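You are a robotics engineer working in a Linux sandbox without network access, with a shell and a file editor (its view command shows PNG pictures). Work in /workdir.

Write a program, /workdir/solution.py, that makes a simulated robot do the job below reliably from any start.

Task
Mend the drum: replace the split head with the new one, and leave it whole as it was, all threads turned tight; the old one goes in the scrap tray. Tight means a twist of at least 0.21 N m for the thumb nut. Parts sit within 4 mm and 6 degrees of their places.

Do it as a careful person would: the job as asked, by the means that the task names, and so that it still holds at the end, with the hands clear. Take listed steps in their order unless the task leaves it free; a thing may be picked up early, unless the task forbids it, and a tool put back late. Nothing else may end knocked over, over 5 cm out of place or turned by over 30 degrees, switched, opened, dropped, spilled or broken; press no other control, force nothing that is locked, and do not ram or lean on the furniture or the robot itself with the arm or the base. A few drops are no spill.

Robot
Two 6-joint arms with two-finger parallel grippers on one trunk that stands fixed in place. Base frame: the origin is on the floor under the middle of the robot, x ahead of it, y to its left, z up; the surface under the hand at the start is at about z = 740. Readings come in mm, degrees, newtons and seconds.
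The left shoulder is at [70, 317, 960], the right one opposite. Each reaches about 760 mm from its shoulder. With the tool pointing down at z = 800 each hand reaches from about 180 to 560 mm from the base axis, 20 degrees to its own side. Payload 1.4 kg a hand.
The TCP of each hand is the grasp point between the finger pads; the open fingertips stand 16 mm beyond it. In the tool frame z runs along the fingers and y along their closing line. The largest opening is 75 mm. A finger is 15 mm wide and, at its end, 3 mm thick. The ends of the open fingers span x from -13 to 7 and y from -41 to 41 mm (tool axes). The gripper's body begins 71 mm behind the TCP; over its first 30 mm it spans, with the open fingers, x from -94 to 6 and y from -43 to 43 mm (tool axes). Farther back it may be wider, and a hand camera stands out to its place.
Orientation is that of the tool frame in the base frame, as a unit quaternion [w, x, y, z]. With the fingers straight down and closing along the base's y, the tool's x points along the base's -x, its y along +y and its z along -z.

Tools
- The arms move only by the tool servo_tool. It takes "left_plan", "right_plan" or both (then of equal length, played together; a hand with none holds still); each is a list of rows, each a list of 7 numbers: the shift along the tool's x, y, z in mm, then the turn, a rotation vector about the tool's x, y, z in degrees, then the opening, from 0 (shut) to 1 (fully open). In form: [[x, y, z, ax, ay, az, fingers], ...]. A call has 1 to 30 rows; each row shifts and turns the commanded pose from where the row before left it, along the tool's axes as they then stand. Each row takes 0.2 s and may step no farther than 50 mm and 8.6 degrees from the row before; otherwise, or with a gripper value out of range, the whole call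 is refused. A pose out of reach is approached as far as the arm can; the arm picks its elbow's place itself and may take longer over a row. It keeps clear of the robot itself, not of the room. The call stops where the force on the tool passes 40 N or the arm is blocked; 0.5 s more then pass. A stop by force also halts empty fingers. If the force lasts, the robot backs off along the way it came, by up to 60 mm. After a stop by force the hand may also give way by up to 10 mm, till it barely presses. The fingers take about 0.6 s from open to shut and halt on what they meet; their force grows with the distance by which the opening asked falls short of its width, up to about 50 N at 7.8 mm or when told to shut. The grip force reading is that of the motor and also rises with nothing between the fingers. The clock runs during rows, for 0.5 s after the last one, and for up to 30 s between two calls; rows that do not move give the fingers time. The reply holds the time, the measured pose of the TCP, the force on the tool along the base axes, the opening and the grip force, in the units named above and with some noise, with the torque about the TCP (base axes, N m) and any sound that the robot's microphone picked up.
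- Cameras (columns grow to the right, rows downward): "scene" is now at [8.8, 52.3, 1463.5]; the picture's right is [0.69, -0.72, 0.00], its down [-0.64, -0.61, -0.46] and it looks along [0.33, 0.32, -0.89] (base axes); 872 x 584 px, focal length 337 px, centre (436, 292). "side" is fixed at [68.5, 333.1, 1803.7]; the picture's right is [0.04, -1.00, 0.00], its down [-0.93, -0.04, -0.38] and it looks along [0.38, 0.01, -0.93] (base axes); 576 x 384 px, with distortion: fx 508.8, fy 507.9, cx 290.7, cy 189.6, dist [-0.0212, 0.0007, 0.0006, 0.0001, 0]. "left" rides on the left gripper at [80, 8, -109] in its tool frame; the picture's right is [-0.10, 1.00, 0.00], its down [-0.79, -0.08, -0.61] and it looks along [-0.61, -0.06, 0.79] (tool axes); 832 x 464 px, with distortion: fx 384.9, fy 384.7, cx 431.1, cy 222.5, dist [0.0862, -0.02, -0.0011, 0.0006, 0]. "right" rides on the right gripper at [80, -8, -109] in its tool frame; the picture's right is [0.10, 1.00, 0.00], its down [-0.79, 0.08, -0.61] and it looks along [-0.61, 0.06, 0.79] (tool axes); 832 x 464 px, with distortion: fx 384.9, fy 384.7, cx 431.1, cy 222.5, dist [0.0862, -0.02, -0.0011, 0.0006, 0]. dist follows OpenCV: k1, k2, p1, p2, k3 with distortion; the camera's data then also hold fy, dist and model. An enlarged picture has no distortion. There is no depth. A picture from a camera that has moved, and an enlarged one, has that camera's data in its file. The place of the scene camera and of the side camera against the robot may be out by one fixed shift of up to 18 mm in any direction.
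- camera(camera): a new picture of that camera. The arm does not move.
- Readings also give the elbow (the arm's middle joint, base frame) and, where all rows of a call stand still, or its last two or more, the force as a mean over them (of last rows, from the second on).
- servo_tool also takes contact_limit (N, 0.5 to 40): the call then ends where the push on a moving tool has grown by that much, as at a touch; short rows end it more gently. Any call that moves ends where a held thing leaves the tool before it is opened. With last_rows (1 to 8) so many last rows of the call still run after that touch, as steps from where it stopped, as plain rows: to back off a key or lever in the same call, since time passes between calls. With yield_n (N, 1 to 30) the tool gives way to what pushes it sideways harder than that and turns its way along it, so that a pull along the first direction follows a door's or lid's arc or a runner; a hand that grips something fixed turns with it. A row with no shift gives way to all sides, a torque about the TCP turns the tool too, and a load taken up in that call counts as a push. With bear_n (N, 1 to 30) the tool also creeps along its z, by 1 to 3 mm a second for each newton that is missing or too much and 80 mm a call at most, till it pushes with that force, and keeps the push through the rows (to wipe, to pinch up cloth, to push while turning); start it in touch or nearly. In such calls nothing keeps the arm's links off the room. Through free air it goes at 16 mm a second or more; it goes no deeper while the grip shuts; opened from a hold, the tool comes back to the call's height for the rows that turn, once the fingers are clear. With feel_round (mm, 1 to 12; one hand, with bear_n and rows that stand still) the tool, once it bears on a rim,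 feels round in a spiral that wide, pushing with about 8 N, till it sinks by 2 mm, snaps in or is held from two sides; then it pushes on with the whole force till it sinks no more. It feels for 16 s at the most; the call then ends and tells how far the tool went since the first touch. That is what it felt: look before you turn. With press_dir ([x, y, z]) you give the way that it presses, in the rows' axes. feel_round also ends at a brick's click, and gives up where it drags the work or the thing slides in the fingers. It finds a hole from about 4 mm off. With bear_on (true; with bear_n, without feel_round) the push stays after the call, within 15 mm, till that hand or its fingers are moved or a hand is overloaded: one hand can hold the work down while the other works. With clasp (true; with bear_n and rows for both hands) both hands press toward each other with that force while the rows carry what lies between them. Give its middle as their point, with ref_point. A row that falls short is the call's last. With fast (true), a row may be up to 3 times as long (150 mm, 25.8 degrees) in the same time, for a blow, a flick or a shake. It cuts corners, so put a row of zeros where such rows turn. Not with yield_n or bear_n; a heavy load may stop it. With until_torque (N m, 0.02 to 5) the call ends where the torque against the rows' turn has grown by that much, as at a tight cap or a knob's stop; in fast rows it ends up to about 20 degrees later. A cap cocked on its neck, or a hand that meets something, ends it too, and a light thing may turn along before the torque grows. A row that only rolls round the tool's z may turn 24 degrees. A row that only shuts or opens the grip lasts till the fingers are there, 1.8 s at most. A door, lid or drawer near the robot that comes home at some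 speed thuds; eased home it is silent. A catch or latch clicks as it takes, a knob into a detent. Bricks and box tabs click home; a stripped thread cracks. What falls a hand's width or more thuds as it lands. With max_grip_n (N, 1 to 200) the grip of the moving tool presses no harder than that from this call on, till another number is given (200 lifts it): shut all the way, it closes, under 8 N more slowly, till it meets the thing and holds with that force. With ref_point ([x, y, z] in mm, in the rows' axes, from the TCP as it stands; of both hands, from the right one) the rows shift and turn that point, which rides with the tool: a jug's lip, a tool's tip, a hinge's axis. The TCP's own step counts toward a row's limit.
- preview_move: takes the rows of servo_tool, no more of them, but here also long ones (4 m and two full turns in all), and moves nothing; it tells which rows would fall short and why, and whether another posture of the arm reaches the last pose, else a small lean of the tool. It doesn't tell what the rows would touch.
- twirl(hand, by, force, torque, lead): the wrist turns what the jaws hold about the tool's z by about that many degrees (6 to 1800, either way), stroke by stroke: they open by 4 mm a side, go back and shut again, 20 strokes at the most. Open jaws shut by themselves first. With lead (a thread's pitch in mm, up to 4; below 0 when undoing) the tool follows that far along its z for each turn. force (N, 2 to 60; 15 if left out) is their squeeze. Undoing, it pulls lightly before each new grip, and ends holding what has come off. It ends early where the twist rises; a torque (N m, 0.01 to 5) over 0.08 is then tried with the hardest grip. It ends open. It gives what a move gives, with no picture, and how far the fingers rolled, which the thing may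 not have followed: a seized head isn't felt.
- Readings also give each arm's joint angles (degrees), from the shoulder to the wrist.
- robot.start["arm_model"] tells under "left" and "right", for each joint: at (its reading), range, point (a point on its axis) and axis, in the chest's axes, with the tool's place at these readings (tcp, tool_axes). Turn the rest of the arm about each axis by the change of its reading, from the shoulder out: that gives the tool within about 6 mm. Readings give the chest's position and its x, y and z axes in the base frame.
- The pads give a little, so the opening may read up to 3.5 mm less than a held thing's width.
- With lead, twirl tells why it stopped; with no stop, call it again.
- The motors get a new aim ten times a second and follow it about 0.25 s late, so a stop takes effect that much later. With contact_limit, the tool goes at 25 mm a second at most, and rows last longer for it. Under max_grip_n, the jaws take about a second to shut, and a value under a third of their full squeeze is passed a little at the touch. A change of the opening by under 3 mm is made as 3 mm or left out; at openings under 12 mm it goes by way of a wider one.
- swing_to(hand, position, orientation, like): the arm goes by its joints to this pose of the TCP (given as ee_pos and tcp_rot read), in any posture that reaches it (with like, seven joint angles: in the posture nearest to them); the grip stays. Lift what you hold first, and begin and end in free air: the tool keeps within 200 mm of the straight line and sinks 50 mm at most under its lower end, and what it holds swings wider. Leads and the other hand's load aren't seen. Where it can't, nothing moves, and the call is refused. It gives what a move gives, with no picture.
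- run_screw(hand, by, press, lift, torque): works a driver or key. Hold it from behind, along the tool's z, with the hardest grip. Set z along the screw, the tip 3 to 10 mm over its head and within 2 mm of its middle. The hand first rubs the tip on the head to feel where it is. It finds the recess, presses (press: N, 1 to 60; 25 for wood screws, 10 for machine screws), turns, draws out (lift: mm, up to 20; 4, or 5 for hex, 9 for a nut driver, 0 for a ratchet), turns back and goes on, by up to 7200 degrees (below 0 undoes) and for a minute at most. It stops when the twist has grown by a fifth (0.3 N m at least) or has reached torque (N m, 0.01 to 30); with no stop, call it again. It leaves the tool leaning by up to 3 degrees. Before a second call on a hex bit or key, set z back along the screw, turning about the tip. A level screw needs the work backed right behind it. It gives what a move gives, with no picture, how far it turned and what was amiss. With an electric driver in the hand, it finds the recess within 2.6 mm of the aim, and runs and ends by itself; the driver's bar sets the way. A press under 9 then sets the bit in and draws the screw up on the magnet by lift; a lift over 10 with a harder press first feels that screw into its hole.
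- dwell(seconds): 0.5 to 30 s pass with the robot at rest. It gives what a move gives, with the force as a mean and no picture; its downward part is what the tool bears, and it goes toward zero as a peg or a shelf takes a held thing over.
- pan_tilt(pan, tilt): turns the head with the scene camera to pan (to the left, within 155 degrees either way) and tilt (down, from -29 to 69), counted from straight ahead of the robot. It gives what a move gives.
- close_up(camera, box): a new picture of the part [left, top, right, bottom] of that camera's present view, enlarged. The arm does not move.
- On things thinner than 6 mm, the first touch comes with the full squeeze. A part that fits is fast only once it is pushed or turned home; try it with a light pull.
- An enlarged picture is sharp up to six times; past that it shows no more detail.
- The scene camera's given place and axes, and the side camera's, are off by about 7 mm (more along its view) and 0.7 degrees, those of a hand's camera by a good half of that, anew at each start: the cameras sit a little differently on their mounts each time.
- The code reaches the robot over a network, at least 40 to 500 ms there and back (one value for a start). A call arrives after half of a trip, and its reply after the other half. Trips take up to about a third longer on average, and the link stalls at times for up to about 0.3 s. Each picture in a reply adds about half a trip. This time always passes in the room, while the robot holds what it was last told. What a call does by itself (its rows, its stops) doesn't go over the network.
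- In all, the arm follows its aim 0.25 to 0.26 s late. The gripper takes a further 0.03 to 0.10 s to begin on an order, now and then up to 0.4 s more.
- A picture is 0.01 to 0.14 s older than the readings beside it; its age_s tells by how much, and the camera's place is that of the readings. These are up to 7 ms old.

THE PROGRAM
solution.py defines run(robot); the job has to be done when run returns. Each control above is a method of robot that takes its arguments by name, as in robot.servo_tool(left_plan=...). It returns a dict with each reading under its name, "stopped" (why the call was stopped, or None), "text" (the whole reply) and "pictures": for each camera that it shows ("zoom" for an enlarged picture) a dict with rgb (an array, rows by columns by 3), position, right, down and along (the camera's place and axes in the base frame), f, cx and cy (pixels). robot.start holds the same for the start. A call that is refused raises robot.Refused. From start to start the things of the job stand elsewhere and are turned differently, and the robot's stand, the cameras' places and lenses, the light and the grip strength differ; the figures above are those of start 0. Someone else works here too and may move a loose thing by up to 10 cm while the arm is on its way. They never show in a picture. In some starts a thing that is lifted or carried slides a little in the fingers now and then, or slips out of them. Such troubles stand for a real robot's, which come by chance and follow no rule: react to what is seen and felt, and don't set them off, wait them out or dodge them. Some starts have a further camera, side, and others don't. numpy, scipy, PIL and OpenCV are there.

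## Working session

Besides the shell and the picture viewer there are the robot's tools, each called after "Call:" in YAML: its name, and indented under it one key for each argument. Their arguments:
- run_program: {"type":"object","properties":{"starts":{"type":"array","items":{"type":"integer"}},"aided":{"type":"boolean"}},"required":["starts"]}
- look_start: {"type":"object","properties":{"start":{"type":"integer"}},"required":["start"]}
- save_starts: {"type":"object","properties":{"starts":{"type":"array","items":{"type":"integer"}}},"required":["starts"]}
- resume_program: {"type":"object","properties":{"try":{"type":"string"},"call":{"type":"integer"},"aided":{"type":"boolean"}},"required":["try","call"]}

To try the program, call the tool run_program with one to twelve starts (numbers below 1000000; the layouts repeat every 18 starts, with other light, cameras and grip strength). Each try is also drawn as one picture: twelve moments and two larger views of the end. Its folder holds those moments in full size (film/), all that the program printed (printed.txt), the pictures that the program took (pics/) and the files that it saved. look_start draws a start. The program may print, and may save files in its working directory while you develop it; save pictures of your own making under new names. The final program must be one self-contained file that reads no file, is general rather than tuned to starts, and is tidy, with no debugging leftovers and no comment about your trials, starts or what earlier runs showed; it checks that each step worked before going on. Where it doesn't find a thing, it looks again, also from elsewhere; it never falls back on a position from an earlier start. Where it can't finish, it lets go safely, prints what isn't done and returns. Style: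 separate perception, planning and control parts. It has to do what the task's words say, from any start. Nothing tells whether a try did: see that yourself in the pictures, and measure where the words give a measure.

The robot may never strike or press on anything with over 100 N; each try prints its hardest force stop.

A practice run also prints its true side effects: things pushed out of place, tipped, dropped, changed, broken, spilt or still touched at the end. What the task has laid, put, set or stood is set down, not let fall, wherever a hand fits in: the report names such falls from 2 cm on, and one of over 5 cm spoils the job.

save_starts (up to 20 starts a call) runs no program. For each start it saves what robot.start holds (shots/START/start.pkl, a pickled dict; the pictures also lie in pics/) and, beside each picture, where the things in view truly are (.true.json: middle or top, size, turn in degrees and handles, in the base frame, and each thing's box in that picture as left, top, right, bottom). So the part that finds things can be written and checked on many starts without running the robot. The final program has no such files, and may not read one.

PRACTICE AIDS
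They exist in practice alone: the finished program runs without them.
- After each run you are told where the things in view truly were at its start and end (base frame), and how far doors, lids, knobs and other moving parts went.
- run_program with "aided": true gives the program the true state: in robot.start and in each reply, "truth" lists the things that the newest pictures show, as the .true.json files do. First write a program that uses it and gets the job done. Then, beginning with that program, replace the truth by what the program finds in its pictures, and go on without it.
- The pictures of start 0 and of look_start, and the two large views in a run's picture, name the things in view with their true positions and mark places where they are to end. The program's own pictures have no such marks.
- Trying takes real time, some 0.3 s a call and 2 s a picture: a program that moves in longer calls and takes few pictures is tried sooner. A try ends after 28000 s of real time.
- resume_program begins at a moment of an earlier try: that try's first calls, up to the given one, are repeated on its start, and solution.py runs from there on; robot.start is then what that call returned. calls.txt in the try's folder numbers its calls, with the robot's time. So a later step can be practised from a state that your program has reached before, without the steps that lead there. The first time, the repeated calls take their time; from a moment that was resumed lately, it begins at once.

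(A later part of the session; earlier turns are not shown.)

```bash
cd /workdir && grep -v 'route' runs/017_start114/notes.txt | sed 's/  */ /g; s/lead \[[^]]*\]//' | cut -c1-150 | grep -E '^(drum|head|tray|NUT|OFF|STOOD|INSERT|ON|run|until|step|open|real| held| lower| pick| #)' | cut -c1-130 | head -70
```

```text
drum 0.5492947011791194 [np.float32(0.5070375)]
head 0.4124189600462312 [np.float32(1.0), np.float32(0.45193046), np.float32(0.38686866)]
tray 0.6316826921071427 [np.float32(0.80157334)]
NUT 2 {'side': 'left', 'lean': 0, 'lo': np.float64(-159.85691046442196), 'hi': np.float64(50.14308953557805), 'middle': np.float64
 held # 90 sup 0.30 n 58 moved [ 0.44 1.2 0.36 -0.81 0.55 0. ] origin [0.74 1.64 0.38] tilt 1.7
OFF Mz -0.03  ([315.0, -67.0, 857.0], -106.0, 2) ([413.0, -67.0, 821.0], -134.0, 0)
 held # 93 sup 0.51 n 59 moved [ 0.47 0.91 -0.49 -0.54 -1.6 0. ] origin [-0.42 1.22 -0.43] tilt 0.9
 lower 6.0 miss [-0.94 -2.77 -0.26] F [ 3.1 -8.5 6.3]
STOOD Mz -0.03  ([271.0, -127.0, 758.0], 179.0, 0) ([413.0, -67.0, 821.0], -134.0, 0)
 pick miss [1.1 0.45 1.58]
 held # 107 sup 0.62 n 55 moved [-0.5 -0.28 0.04 0.45 -0.08 0. ] origin [-0.54 -0.52 0.04] tilt 0.8
 held # 109 sup 0.64 n 56 moved [ 0.41 0.08 -0.8 -0.1 0.02 -0. ] origin [ 0.42 0.13 -0.8 ] tilt 0.7
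INSERT 0 [0. 0. 0.] miss [ 0.51 -1.17 -0.44] F [-0.8 1.9 4.9]
 held # 113 sup 0.64 n 56 moved [ 0.02 0. -0.08 -0.04 -0. -0. ] origin [ 0.02 0.02 -0.08] tilt 0.7
INSERT 1 [-0.31 0.7 0. ] miss [ 1.15 -1.2 -0.44] F [ 3.7 -4.4 8.5]
 held # 117 sup 0.64 n 56 moved [-0.02 -0.02 0.02 -0.08 0.05 0. ] origin [0. 0.02 0.02] tilt 0.9
INSERT 2 [0.75 1.3 0. ] miss [-0.26 -0.03 -0.58] F [ 1. -1.3 6.8]
 held # 121 sup 0.63 n 56 moved [-0.04 0. -0.04 -0.06 -0.06 -0. ] origin [-0.07 0.03 -0.04] tilt 1.2
INSERT 3 [0.91 1.32 0. ] miss [-0.25 0.64 -0.54] F [ 3. -5.5 7.8]
 held # 125 sup 0.64 n 56 moved [ 0.04 0.01 -0.08 -0.19 -0.03 -0. ] origin [ 0.03 0.11 -0.08] tilt 0.6
INSERT 4 [-1.5 0. 0. ] miss [-1.89 -3.34 -0.13] F [ 3.9 -4.7 9.5]
 held # 129 sup 0.64 n 56 moved [-0.04 -0.03 0.05 -0.03 -0. 0. ] origin [-0.05 -0.01 0.05] tilt 1.3
INSERT 5 [-0.36 2.01 0. ] miss [-0.58 -1.99 -0.35] F [ 5.2 -6. 10.1]
 held # 133 sup 0.63 n 56 moved [ 0. -0. -0.04 -0.01 0.02 0. ] origin [ 0.01 0. -0.04] tilt 1.3
INSERT 6 [ 0.75 -1.3 0. ] miss [-1.71 -2.1 -0.14] F [ 4.3 -5.4 8.6]
 held # 137 sup 0.60 n 56 moved [-0.02 0.02 0.08 -0.03 0.06 -0. ] origin [0.01 0.04 0.08] tilt 0.4
INSERT 7 [ 1.77 -0.04 0. ] miss [-0.64 -4.83 0.04] F [ 3.5 -6.8 6.3]
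 held # 141 sup 0.62 n 56 moved [ 0.03 0.02 -0.06 0.09 -0.09 -0. ] origin [-0.02 -0.03 -0.07] tilt 0.5
INSERT 8 [0.75 1.3 0. ] miss [-2.46 -3.2 0.07] F [ 5. -7. 5.9]
 held # 145 sup 0.62 n 56 moved [ 0.05 -0.01 -0.13 -0.11 0. -0. ] origin [ 0.05 0.05 -0.13] tilt 1.2
INSERT 9 [2.23 3.22 0. ] miss [ 0.08 -0.83 -0.43] F [ 1.8 -3.9 8.3]
 held # 149 sup 0.63 n 56 moved [-0.02 -0.02 0. -0.03 0.07 0. ] origin [ 0.02 -0. 0.01] tilt 0.9
INSERT 10 [-1.5 0. 0. ] miss [-2.62 -1.9 -0.54] F [ 4.3 -4.5 8.2]
 held # 153 sup 0.62 n 56 moved [ 0.01 0.02 -0.08 -0.13 -0.01 -0. ] origin [ 0. 0.09 -0.08] tilt 0.8
INSERT 11 [0.07 1.14 0. ] miss [-2.19 -2.36 -0.49] F [ 3.6 -5.2 7.5]
ON Mz 0.06  ([315.0, -68.0, 837.0], 84.0, 0) ([412.0, -67.0, 821.0], -134.0, 0)
run 5.63 Mz 0.02  ([315.0, -68.0, 836.0], -124.0, 0) ([412.0, -67.0, 821.0], -134.0, 0)
run 5.05 Mz 0.04  ([315.0, -68.0, 836.0], 28.0, 0) ([412.0, -67.0, 821.0], -134.0, 0)
run 4.47 Mz 0.02  ([315.0, -68.0, 835.0], 178.0, 0) ([412.0, -67.0, 821.0], -134.0, 0)
run 3.88 Mz 0.04  ([314.0, -68.0, 834.0], -31.0, 0) ([411.0, -68.0, 821.0], -134.0, 0)
run 3.30 Mz 0.06  ([314.0, -68.0, 834.0], 120.0, 0) ([411.0, -68.0, 821.0], -134.0, 0)
run 2.72 Mz 0.05  ([313.0, -68.0, 833.0], -89.0, 0) ([410.0, -68.0, 821.0], -135.0, 0)
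run 2.14 Mz 0.04  ([313.0, -68.0, 833.0], 62.0, 0) ([410.0, -68.0, 821.0], -135.0, 0)
run 1.56 Mz 0.02  ([313.0, -68.0, 832.0], -147.0, 0) ([410.0, -68.0, 821.0], -135.0, 0)
run 0.98 Mz 0.06  ([312.0, -68.0, 831.0], 4.0, 0) ([409.0, -69.0, 821.0], -135.0, 0)
until 0.40 Mz 0.03  ([312.0, -69.0, 831.0], 155.0, 0) ([409.0, -69.0, 821.0], -135.0, 0)
 # 226 servo_tool stopped in row 9 (left hand): the torque grew by the amount asked; the commanded pose is now the measured one ['
until 0.27 Mz -0.2  ([312.0, -69.0, 831.0], 111.0, 0) ([409.0, -69.0, 821.0], -135.0, 0)
step Mz 0.3  ([312.0, -69.0, 831.0], 107.0, 0) ([409.0, -69.0, 821.0], -135.0, 0)
step Mz 0.31  ([312.0, -69.0, 831.0], 104.0, 0) ([409.0, -69.0, 821.0], -135.0, 0)
step Mz 0.3  ([312.0, -69.0, 831.0], 100.0, 0) ([409.0, -69.0, 821.0], -135.0, 0)
step Mz 0.62  ([312.0, -69.0, 831.0], 98.0, 0) ([409.0, -69.0, 821.0], -135.0, 0)
open Mz 0.04  ([312.0, -69.0, 831.0], 98.0, 0) ([409.0, -69.0, 821.0], -135.0, 0)
real 705.0481357574463
```

```bash
cd /workdir && ls && wc -l src/*.py dev/*.py && cat build.sh && cat src/00_geometry.py src/10_edges.py
```

```text
build.sh
dev
pics
runs
shots
solution.py
src
start0
view
   168 src/00_geometry.py
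   266 src/10_edges.py
   162 src/20_shapes.py
   175 src/25_scene.py
   106 src/30_estimate.py
   148 src/40_world.py
    68 src/45_plans.py
   150 src/50_arm.py
   125 src/60_eyes.py
   169 src/70_nuts.py
    39 dev/devlib.py
    21 dev/e1.py
    19 dev/e10.py
    24 dev/e11.py
    26 dev/e2.py
    18 dev/e3.py
    20 dev/e4.py
    44 dev/e5.py
    37 dev/e6.py
    32 dev/e7.py
    15 dev/e8.py
     7 dev/e9.py
    61 dev/explib.py
    64 dev/explib2.py
    63 dev/kin.py
    39 dev/lib3.py
    21 dev/model0.py
    10 dev/mont.py
    23 dev/off.py
     6 dev/p1.py
     7 dev/s1.py
    22 dev/s2.py
     6 dev/s3.py
    30 dev/t1.py
    27 dev/t2.py
    34 dev/t3.py
    50 dev/t4.py
    14 dev/t5.py
    50 dev/t6.py
    10 dev/t7.py
    47 dev/t8.py
    14 dev/t9.py
    21 dev/tools.py
   220 dev/vis.py
  2678 total
#!/bin/bash
# usage: build.sh [dev files...]
cd /workdir; cat src/*.py "$@" > solution.py; python3 -c "import ast;ast.parse(open('solution.py').read())"
import cv2
import numpy as np
from scipy.spatial.transform import Rotation

# ======================================================================================
# Geometry (mm and degrees; poses are 4 x 4 matrices)
# ======================================================================================

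UP = np.array([0.0, 0.0, 1.0])


def unit(v):
    v = np.asarray(v, float)
    return v / np.linalg.norm(v)


def rotvec(v):
    return cv2.Rodrigues(np.radians(np.asarray(v, float)))[0]


def logrot(R):
    return Rotation.from_matrix(R).as_rotvec(degrees=True)


def ortho(R):
    u, _, vt = np.linalg.svd(R)
    return u @ vt


def pose(R, p):
    T = np.eye(4)
    T[:3, :3], T[:3, 3] = R, p
    return T


def shift(x=0.0, y=0.0, z=0.0):
    return pose(np.eye(3), (x, y, z))


def turn(x=0.0, y=0.0, z=0.0):
    return pose(rotvec((x, y, z)), 0)


def upright(x, y, z, yaw=0.0):
    return pose(rotvec((0, 0, yaw)), (x, y, z))


def inv(T):
    return pose(T[:3, :3].T, -T[:3, :3].T @ T[:3, 3])


def apply(T, P):
    return np.asarray(P, float) @ T[:3, :3].T + T[:3, 3]


def twist(x):
    return pose(rotvec(x[3:6]), x[:3])


def untwist(T):
    return np.r_[T[:3, 3], logrot(T[:3, :3])]


def between(A, B, share):
    return A @ twist(share * untwist(inv(A) @ B))


def heading(v):
    return np.degrees(np.arctan2(v[1], v[0]))


def direction(yaw):
    return np.array([np.cos(np.radians(yaw)), np.sin(np.radians(yaw)), 0.0])


def wrap(angle, period=360.0):
    return (angle + period / 2) % period - period / 2


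def tilt_of(T):
    return np.degrees(np.arccos(np.clip(T[2, 2], -1, 1)))


def flat_distance(a, b):
    return float(np.hypot(a[0] - b[0], a[1] - b[1]))


def tool_turn(azimuth, lean=0.0, roll=0.0):
    """Fingers down with the camera on the side away from azimuth; lean tips the fingers toward azimuth."""
    return turn(z=azimuth) @ turn(y=-lean) @ turn(y=180) @ turn(z=roll)


def axis_rot(axis, angle):
    """Rotation matrices about a coordinate axis for an array of angles in radians."""
    angle = np.asarray(angle, float)
    R = np.zeros(angle.shape + (3, 3))
    i, j = (axis + 1) % 3, (axis + 2) % 3
    R[..., axis, axis] = 1
    R[..., i, i] = R[..., j, j] = np.cos(angle)
    R[..., j, i] = np.sin(angle)
    R[..., i, j] = -np.sin(angle)
    return R


class Kinematics:
    """Closed-form kinematics of one arm: a turntable, three parallel joints and a two-joint wrist.
    Joint values count from the posture with the upper arm upright and the hand pointing straight ahead."""

    ZERO = np.array([0, 0, 90, 0, 90, 0.0])

    def __init__(self, start, side):
        model = start["arm_model"][side]
        moving = [i for i, (lo, hi) in enumerate(model["range"]) if hi > lo]
        chest = np.array(start["chest position"])
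        T, points, axes = np.eye(4), [], []
        for i, zero in zip(moving, self.ZERO):
            point, axis = np.array(model["point"][i]) + chest, unit(model["axis"][i])
            points.append(apply(T, point))
            axes.append(T[:3, :3] @ axis)
            R = rotvec(axis * (zero - model["at"][i]))
            T = T @ pose(R, point - R @ point)
        tcp = apply(T, np.array(model["tcp"]) + chest)
        sign = np.sign([axes[i][k] for i, k in enumerate((2, 1, 1, 1, 2, 0))])
        ends = (np.array(model["range"])[moving] - self.ZERO[:, None]) * sign[:, None]
        self.lo, self.hi = ends.min(1), ends.max(1)
        plane = np.array([1.0, 0, 1])
        wrist = np.array([points[4][0], points[0][1], points[3][2]])
        self.base = np.array([points[0][0], points[0][1], points[1][2]])
        self.links = [(b - a) * plane for a, b in zip([self.base, *points[1:4]], [*points[1:4], wrist])]
        self.tool = pose(rotvec((0, 90, 0)), (tcp - wrist) * plane)

    def frames(self, q):
        """Shoulder, elbow, first wrist joint and wrist centre, and the tool's pose, for rows of joint values."""
        a = np.radians(q)
        table = axis_rot(2, a[..., 0])
        points, p = [], self.base
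        for i, link in enumerate(self.links):
            R = table @ axis_rot(1, a[..., 1:i + 1].sum(-1))
            p = p + R @ link
            points.append(p)
        T = np.zeros(a.shape[:-1] + (4, 4))
        T[..., :3, :3], T[..., :3, 3], T[..., 3, 3] = R @ axis_rot(2, a[..., 4]) @ axis_rot(0, a[..., 5]), p, 1
        return points, T @ self.tool

    def forward(self, q):
        return self.frames(q)[1]

    def inverse(self, T):
        """Elbow-up joint values for tool poses; not a number where the wrist is out of reach."""
        W = T @ inv(self.tool)
        p = W[..., :3, 3] - self.base
        q0 = np.arctan2(p[..., 1], p[..., 0])
        R = axis_rot(2, -q0) @ W[..., :3, :3]
        pitch = np.arctan2(-R[..., 2, 0], R[..., 0, 0])
        q4 = np.arcsin(np.clip(R[..., 1, 0], -1, 1))
        q5 = np.arctan2(-R[..., 1, 2], R[..., 1, 1])
        shoulder, upper, fore, hand = (complex(link[0], -link[2]) for link in self.links)
        goal = np.hypot(p[..., 0], p[..., 1]) - 1j * p[..., 2] - shoulder - hand * np.exp(1j * pitch)
        cos = (np.abs(goal) ** 2 - abs(upper) ** 2 - abs(fore) ** 2) / (2 * abs(upper) * abs(fore))
        bend = np.arccos(np.where(np.abs(cos) <= 1, cos, np.nan))
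        q2 = bend - np.angle(fore / upper)
        q1 = np.angle(goal / upper) - np.angle(abs(upper) + abs(fore) * np.exp(1j * bend))
        return wrap(np.degrees(np.stack([q0, q1, q2, pitch - q1 - q2, q4, q5], -1)))

    def margin(self, q):
        """Degrees to the nearest joint limit or to the stretched elbow; negative if out of reach."""
        room = np.minimum(np.minimum(q - self.lo, self.hi - q).min(-1), q[..., 2] + 62)
        return np.where(np.isnan(room), -90.0, room)


# ======================================================================================
# Perception: fitting the edges of known shapes to a picture
# ======================================================================================

class Picture:
    """One camera picture with its lens, prepared for edge searches."""

    def __init__(self, data):
        self.rgb = np.asarray(data["rgb"])
        self.h, self.w = self.rgb.shape[:2]
        self.f = np.array([data["f"], data.get("fy", data["f"])], float)
        self.c = np.array([data["cx"], data["cy"]], float) - 0.5
        self.dist = np.array(data.get("dist", np.zeros(5)), float)
        self.pose = pose(ortho(np.column_stack([data["right"], data["down"], data["along"]])), data["position"])
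        self.tone = cv2.GaussianBlur(np.log(self.rgb.astype(np.float32) + 40), (0, 0), 0.8)
        self.blocked = np.zeros((self.h, self.w), np.uint8)
        self._maps = {}

    def project(self, P):
        z = np.maximum(P[..., 2], 1.0)
        x, y = np.clip(P[..., 0] / z, -9, 9), np.clip(P[..., 1] / z, -9, 9)
        k1, k2, p1, p2 = self.dist[:4]
        r2 = np.minimum(x * x + y * y, 2.0)
        k = 1 + k1 * r2 + k2 * r2 * r2
        u = x * k + 2 * p1 * x * y + p2 * (r2 + 2 * x * x)
        v = y * k + 2 * p2 * x * y + p1 * (r2 + 2 * y * y)
        return np.stack([u, v], -1) * self.f + self.c

    def rays(self, px):
        K = np.array([[self.f[0], 0, self.c[0]], [0, self.f[1], self.c[1]], [0, 0, 1]])
        xy = cv2.undistortPoints(np.asarray(px, float).reshape(-1, 1, 2), K, self.dist)[:, 0]
        return np.column_stack([xy, np.ones(len(xy))])

    def block(self, points, grow=4):
        """Exclude the convex hull of camera-frame points from all searches."""
        hull = cv2.convexHull(np.rint(self.project(points)).astype(np.int32))
        cv2.fillConvexPoly(self.blocked, hull, 1)
        cv2.polylines(self.blocked, [hull], True, 1, 2 * int(grow * self.f[0] / 385) + 1)

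    def free(self, px, margin=3):
        ok = (px > margin).all(1) & (px[:, 0] < self.w - 1 - margin) & (px[:, 1] < self.h - 1 - margin)
        i = np.rint(px[ok]).astype(int)
        ok[ok] = self.blocked[i[:, 1], i[:, 0]] == 0
        return ok

    @staticmethod
    def sample(image, px):
        px = px.astype(np.float32)
        return cv2.remap(image, px[..., 0], px[..., 1], cv2.INTER_LINEAR, borderMode=cv2.BORDER_REPLICATE)

    def edge_profile(self, px, normal, signed, reach):
        """Edge strength at whole-pixel steps along each normal; signed edges must brighten along it."""
        steps = np.arange(-reach - 1, reach + 2)
        line = px[:, None] + steps[None, :, None] * normal[:, None]
        side = 1.5 * normal[:, None, ::-1] * [1, -1]
        tone = sum(self.sample(self.tone, line + k * side) for k in (-1, 0, 1)) / 3
        g = (tone[:, 2:] - tone[:, :-2]) / 2
        return np.where(signed[:, None], np.maximum(g.mean(-1), 0), np.sqrt((g * g).mean(-1)))

    def edge_maps(self, cell):
        """Coarse maps of edge strength, one for each of 16 directions, tolerant to shifts of one cell."""
        if cell not in self._maps:
            grey = cv2.GaussianBlur(self.tone.mean(-1), (0, 0), 0.7)
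            gx, gy = cv2.Sobel(grey, cv2.CV_32F, 1, 0) / 8, cv2.Sobel(grey, cv2.CV_32F, 0, 1) / 8
            size = np.hypot(gx, gy) + 1e-6
            strength = size / (size + 0.04) * (self.blocked == 0) * (size > 0.012)
            angle = np.arctan2(gy, gx) * np.float32(8 / np.pi)
            maps = []
            for k in range(16):
                m = strength * np.maximum(1.3 - np.abs(wrap(angle - k, 16)), 0).clip(0, 1)
                m = cv2.dilate(m.astype(np.float32), np.ones((cell | 1, cell | 1), np.uint8))
                maps.append(cv2.GaussianBlur(m, (0, 0), cell / 2)[::cell, ::cell])
            self._maps[cell] = np.array(maps)
        return self._maps[cell]


def edge_rows(P, tangent, dark=None, tag=0):
    """Edge samples as rows: point, tangent, direction of the darker side (zero if unknown), tag."""
    out = np.zeros((len(P), 10))
    out[:, :3], out[:, 3:6], out[:, 9] = P, tangent, tag
    if dark is not None:
        out[:, 6:9] = dark
    return out


def moved_rows(T, rows):
    R = T[:3, :3].T
    return np.hstack([apply(T, rows[:, :3]), rows[:, 3:6] @ R, rows[:, 6:9] @ R, rows[:, 9:]])


def circle(r, z, step=3.0, dark=None, tag=0):
    """Samples of a level circle; dark is the (radial, vertical) direction of its darker side."""
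    a = np.linspace(0, 2 * np.pi, max(8, int(2 * np.pi * r / step)), endpoint=False)
    out = np.column_stack([np.cos(a), np.sin(a), 0 * a])
    side = None if dark is None else dark[0] * out + dark[1] * UP
    return edge_rows(r * out + z * UP, np.column_stack([-out[:, 1], out[:, 0], 0 * a]), side, tag)


def polyline(points, step=2.0, dark=None, tag=0):
    points, rows = np.array(points, float), []
    for a, b in zip(points[:-1], points[1:]):
        n = max(1, int(np.linalg.norm(b - a) / step))
        rows.append(edge_rows(a + ((np.arange(n) + 0.5) / n)[:, None] * (b - a), unit(b - a), dark, tag))
    return np.vstack(rows)


def outline(profile, eye, step=2.0, dark=0, tag=0, ends=(True, True)):
    """Silhouette of a convex turned body, given as (radius, height) from the bottom up; dark=1: darker inside."""
    profile = np.array(profile, float)
    d = np.diff(profile, axis=0)
    normals = np.vstack([[0, -1], np.column_stack([d[:, 1], -d[:, 0]]), [0, 1]])
    rows = [np.zeros((0, 10))]
    for i, (r, z) in enumerate(profile):
        if (i > 0 or ends[0]) and (i < len(profile) - 1 or ends[1]):
            c = circle(r, z, step, tag=tag)
            away = c[:, :2] @ eye[:2] / r - r
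            facing = [n[0] * away + n[1] * (eye[2] - z) > 0 for n in normals[i:i + 2]]
            rows.append(c[facing[0] != facing[1]])
    for (r0, z0), (r1, z1), n in zip(profile[:-1], profile[1:], normals[1:-1]):
        cos = (r0 - n[1] * (eye[2] - z0) / n[0]) / max(np.hypot(*eye[:2]), 1e-6)
        if abs(cos) < 1:
            for way in (-1, 1):
                u = direction(heading(eye) + way * np.degrees(np.arccos(cos)))
                rows.append(polyline([r0 * u + z0 * UP, r1 * u + z1 * UP], step, tag=tag))
    rows = np.vstack(rows)
    rows[:, 6:9] = dark * (profile[:, 1].mean() * UP - rows[:, :3]) / 10
    return rows


def behind_cylinder(P, eye, r, z0, z1, hollow=False):
    d = eye - P
    a = np.maximum((d[:, :2] ** 2).sum(1), 1e-9)
    b = (P[:, :2] * d[:, :2]).sum(1) / a
    disc = b * b - ((P[:, :2] ** 2).sum(1) - r * r) / a
    root = np.sqrt(np.maximum(disc, 0))
    t0, t1 = -b - root, -b + root
    dz = np.where(np.abs(d[:, 2]) < 1e-6, 1e-6, d[:, 2])
    s0, s1 = (z0 - P[:, 2]) / dz, (z1 - P[:, 2]) / dz
    s0, s1 = np.maximum(np.minimum(s0, s1), 0), np.minimum(np.maximum(s0, s1), 1)
    if hollow:
        return (disc > 0) & (((t0 > s0) & (t0 < s1)) | ((t1 > s0) & (t1 < s1)))
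    return (disc > 0) & (np.maximum(t0, s0) < np.minimum(t1, s1))


def behind_box(P, eye, lo, hi):
    d = np.where(np.abs(eye - P) < 1e-6, 1e-6, eye - P)
    s0, s1 = (lo - P) / d, (hi - P) / d
    return np.maximum(np.minimum(s0, s1).max(1), 0) < np.minimum(np.maximum(s0, s1).min(1), 1)


def visible_edges(pic, shape, T, others=()):
    """Unhidden edge samples of a shape at T; others are (shape, pose) in the way, all in the camera's frame."""
    eye = inv(T)[:3, 3]
    rows = shape.edges(eye)
    P = apply(T, rows[:, :3])
    rows = rows[pic.free(pic.project(P)) & (P[:, 2] > 25)]
    rows = rows[~shape.hides(rows[:, :3], eye)]
    for other, at in others:
        rows = rows[~other.hides(apply(inv(at) @ T, rows[:, :3]), inv(at)[:3, 3])]
    P = apply(T, rows[:, :3])
    px = pic.project(P)
    tangent = pic.project(P + 0.1 * rows[:, 3:6] @ T[:3, :3].T) - px
    normal = tangent[:, ::-1] * [1, -1] / np.maximum(np.linalg.norm(tangent, axis=1, keepdims=True), 1e-9)
    toward_dark = ((pic.project(P + 0.1 * rows[:, 6:9] @ T[:3, :3].T) - px) * normal).sum(1)
    normal[toward_dark > 0] *= -1
    return rows, px, normal, rows[:, 6:9].any(1)


def match_edges(pic, px, normal, signed, reach):
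    """For each sample the offset of the likeliest edge along its normal, and a weight from 0 to 1."""
    g = pic.edge_profile(px, normal, signed, reach + 1)
    left, mid, right = g[:, :-2], g[:, 1:-1], g[:, 2:]
    steps = np.arange(-reach, reach + 1)
    strength = np.where((mid >= left) & (mid > right) & (mid > 0.012), mid / (mid + 0.04), 0)
    best = np.argmax(strength * np.exp(-(steps / (0.9 * reach)) ** 2), axis=1)
    i = np.arange(len(px))
    a, b, c = left[i, best], mid[i, best], right[i, best]
    return steps[best] + np.clip(0.5 * (a - c) / np.minimum(a - 2 * b + c, -1e-9), -0.5, 0.5), strength[i, best]


def edge_jacobian(pic, T, points, px, normal):
    P = apply(T, points)
    grad = np.column_stack([((pic.project(P + 0.05 * axis) - px) * normal).sum(1) / 0.05 for axis in T[:3, :3].T])
    return np.hstack([grad, np.cross(points, grad) * np.pi / 180])


class Fit:
    """A fitted pose with its information matrix and how well each edge sample was matched."""

    def __init__(self, T, info=None, tags=(), hits=(), surprise=0.0):
        self.T, self.surprise = T, surprise
        self.info = np.zeros((6, 6)) if info is None else info
        self.tags, self.hits = np.asarray(tags), np.asarray(hits)
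        self.count, self.found = len(self.hits), float(self.hits.sum())
        self.support = self.found / max(self.count, 1)
        self.merit = self.found / (self.count + 15) * np.exp(-surprise / 400)

    def support_of(self, *tags):
        hits = self.hits[np.isin(self.tags, tags)]
        return float(hits.sum()) / (len(hits) + 2)


def refine(pic, shape, T, prior, prior_info, reaches, others=()):
    """Robust Gauss-Newton fit of a pose to the picture's edges, held by a prior."""
    for reach in reaches:
        rows, px, normal, signed = visible_edges(pic, shape, T, others)
        if len(rows) < 8:
            return Fit(T)
        offset, strength = match_edges(pic, px, normal, signed, reach)
        J = edge_jacobian(pic, T, rows[:, :3], px, normal)
        x, off = np.zeros(6), untwist(inv(prior) @ T)
        scale = max(0.8, reach / 4)
        for widen in (2.0, 1.4, 1.0, 1.0):
            w = strength / (1 + ((offset - J @ x) / (scale * widen)) ** 2) ** 2 / (1.5 * scale) ** 2
            info = J.T @ (J * w[:, None])
            x = np.linalg.solve(info + prior_info, J.T @ (w * offset) - prior_info @ off)
        T = T @ twist(x)
    hits = strength * np.exp(-((offset - J @ x) / 1.5) ** 2)
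    return Fit(T, info, rows[:, 9], hits, (off + x) @ prior_info @ (off + x))


def best_shifts(pic, shape, T, radius, cell, others):
    """(score, pose) for the two shifts of the shape's picture, within radius pixels, that match best."""
    rows, px, normal, signed = visible_edges(pic, shape, T, others)
    if len(rows) < 8:
        return []
    n = int(radius / cell) + 1
    maps = np.pad(pic.edge_maps(cell), ((0, 0), (n + 1, n + 1), (n + 1, n + 1)))
    way = np.rint(np.arctan2(normal[:, 1], normal[:, 0]) * 8 / np.pi).astype(int) % 16
    score = np.zeros((2 * n + 1, 2 * n + 1), np.float32)
    for (u, v), k, one_way in zip(np.rint(px / cell).astype(int) + 1, way, signed):
        window = np.s_[v:v + 2 * n + 1, u:u + 2 * n + 1]
        score += maps[k][window] if one_way else 0.6 * np.maximum(maps[k][window], maps[k - 8][window])
    peaks = np.argwhere(score >= cv2.dilate(score, np.ones((5, 5), np.uint8)))
    peaks = peaks[np.argsort(-score[peaks[:, 0], peaks[:, 1]])[:2]]
    middle, distance = px.mean(0), np.linalg.norm(apply(T, rows[:, :3].mean(0)))
    out = []
    for v, u in peaks:
        a, b = (unit(r) for r in pic.rays([middle, middle + cell * np.array([u - n, v - n])]))
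        out.append((score[v, u] / (len(rows) + 15), shift(*(distance * (b - a))) @ T))
    return out


def locate(pic, shape, guess, cov, others=()):
    """The pose of a shape in the camera's frame, searched as widely as the guess's covariance asks for."""
    prior_info = np.linalg.inv(cov)
    rows, px, normal, _ = visible_edges(pic, shape, guess, others)
    if len(rows) < 8:
        return Fit(guess)
    J = edge_jacobian(pic, guess, rows[:, :3], px, normal)
    spread = np.sqrt(np.percentile(((J @ cov) * J).sum(1), 90))
    fits = [refine(pic, shape, guess, guess, prior_info, reaches, others) for reaches in ((10, 7, 5, 3, 3), (4, 3, 3))]
    if spread > 3:
        rng = np.random.default_rng(0)
        draws = rng.multivariate_normal(np.zeros(6), cov, int(np.clip(spread, 6, 30)))
        cell = int(np.clip(spread / 3, 2, 5))
        starts = []
        for x in [np.zeros(6), *draws]:
            starts += best_shifts(pic, shape, guess @ twist(x), min(3 * spread, 150), cell, others)
        starts.sort(key=lambda start: -start[0])
        reaches = (12, 9, 6, 4, 3, 3) if cell > 3 else (6, 4, 3, 3)
        fits += [refine(pic, shape, T, guess, prior_info, reaches, others) for _, T in starts[:6]]
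    best = max(fits, key=lambda fit: fit.merit)
    return refine(pic, shape, best.T, guess, prior_info, (4, 3, 3), others)
```

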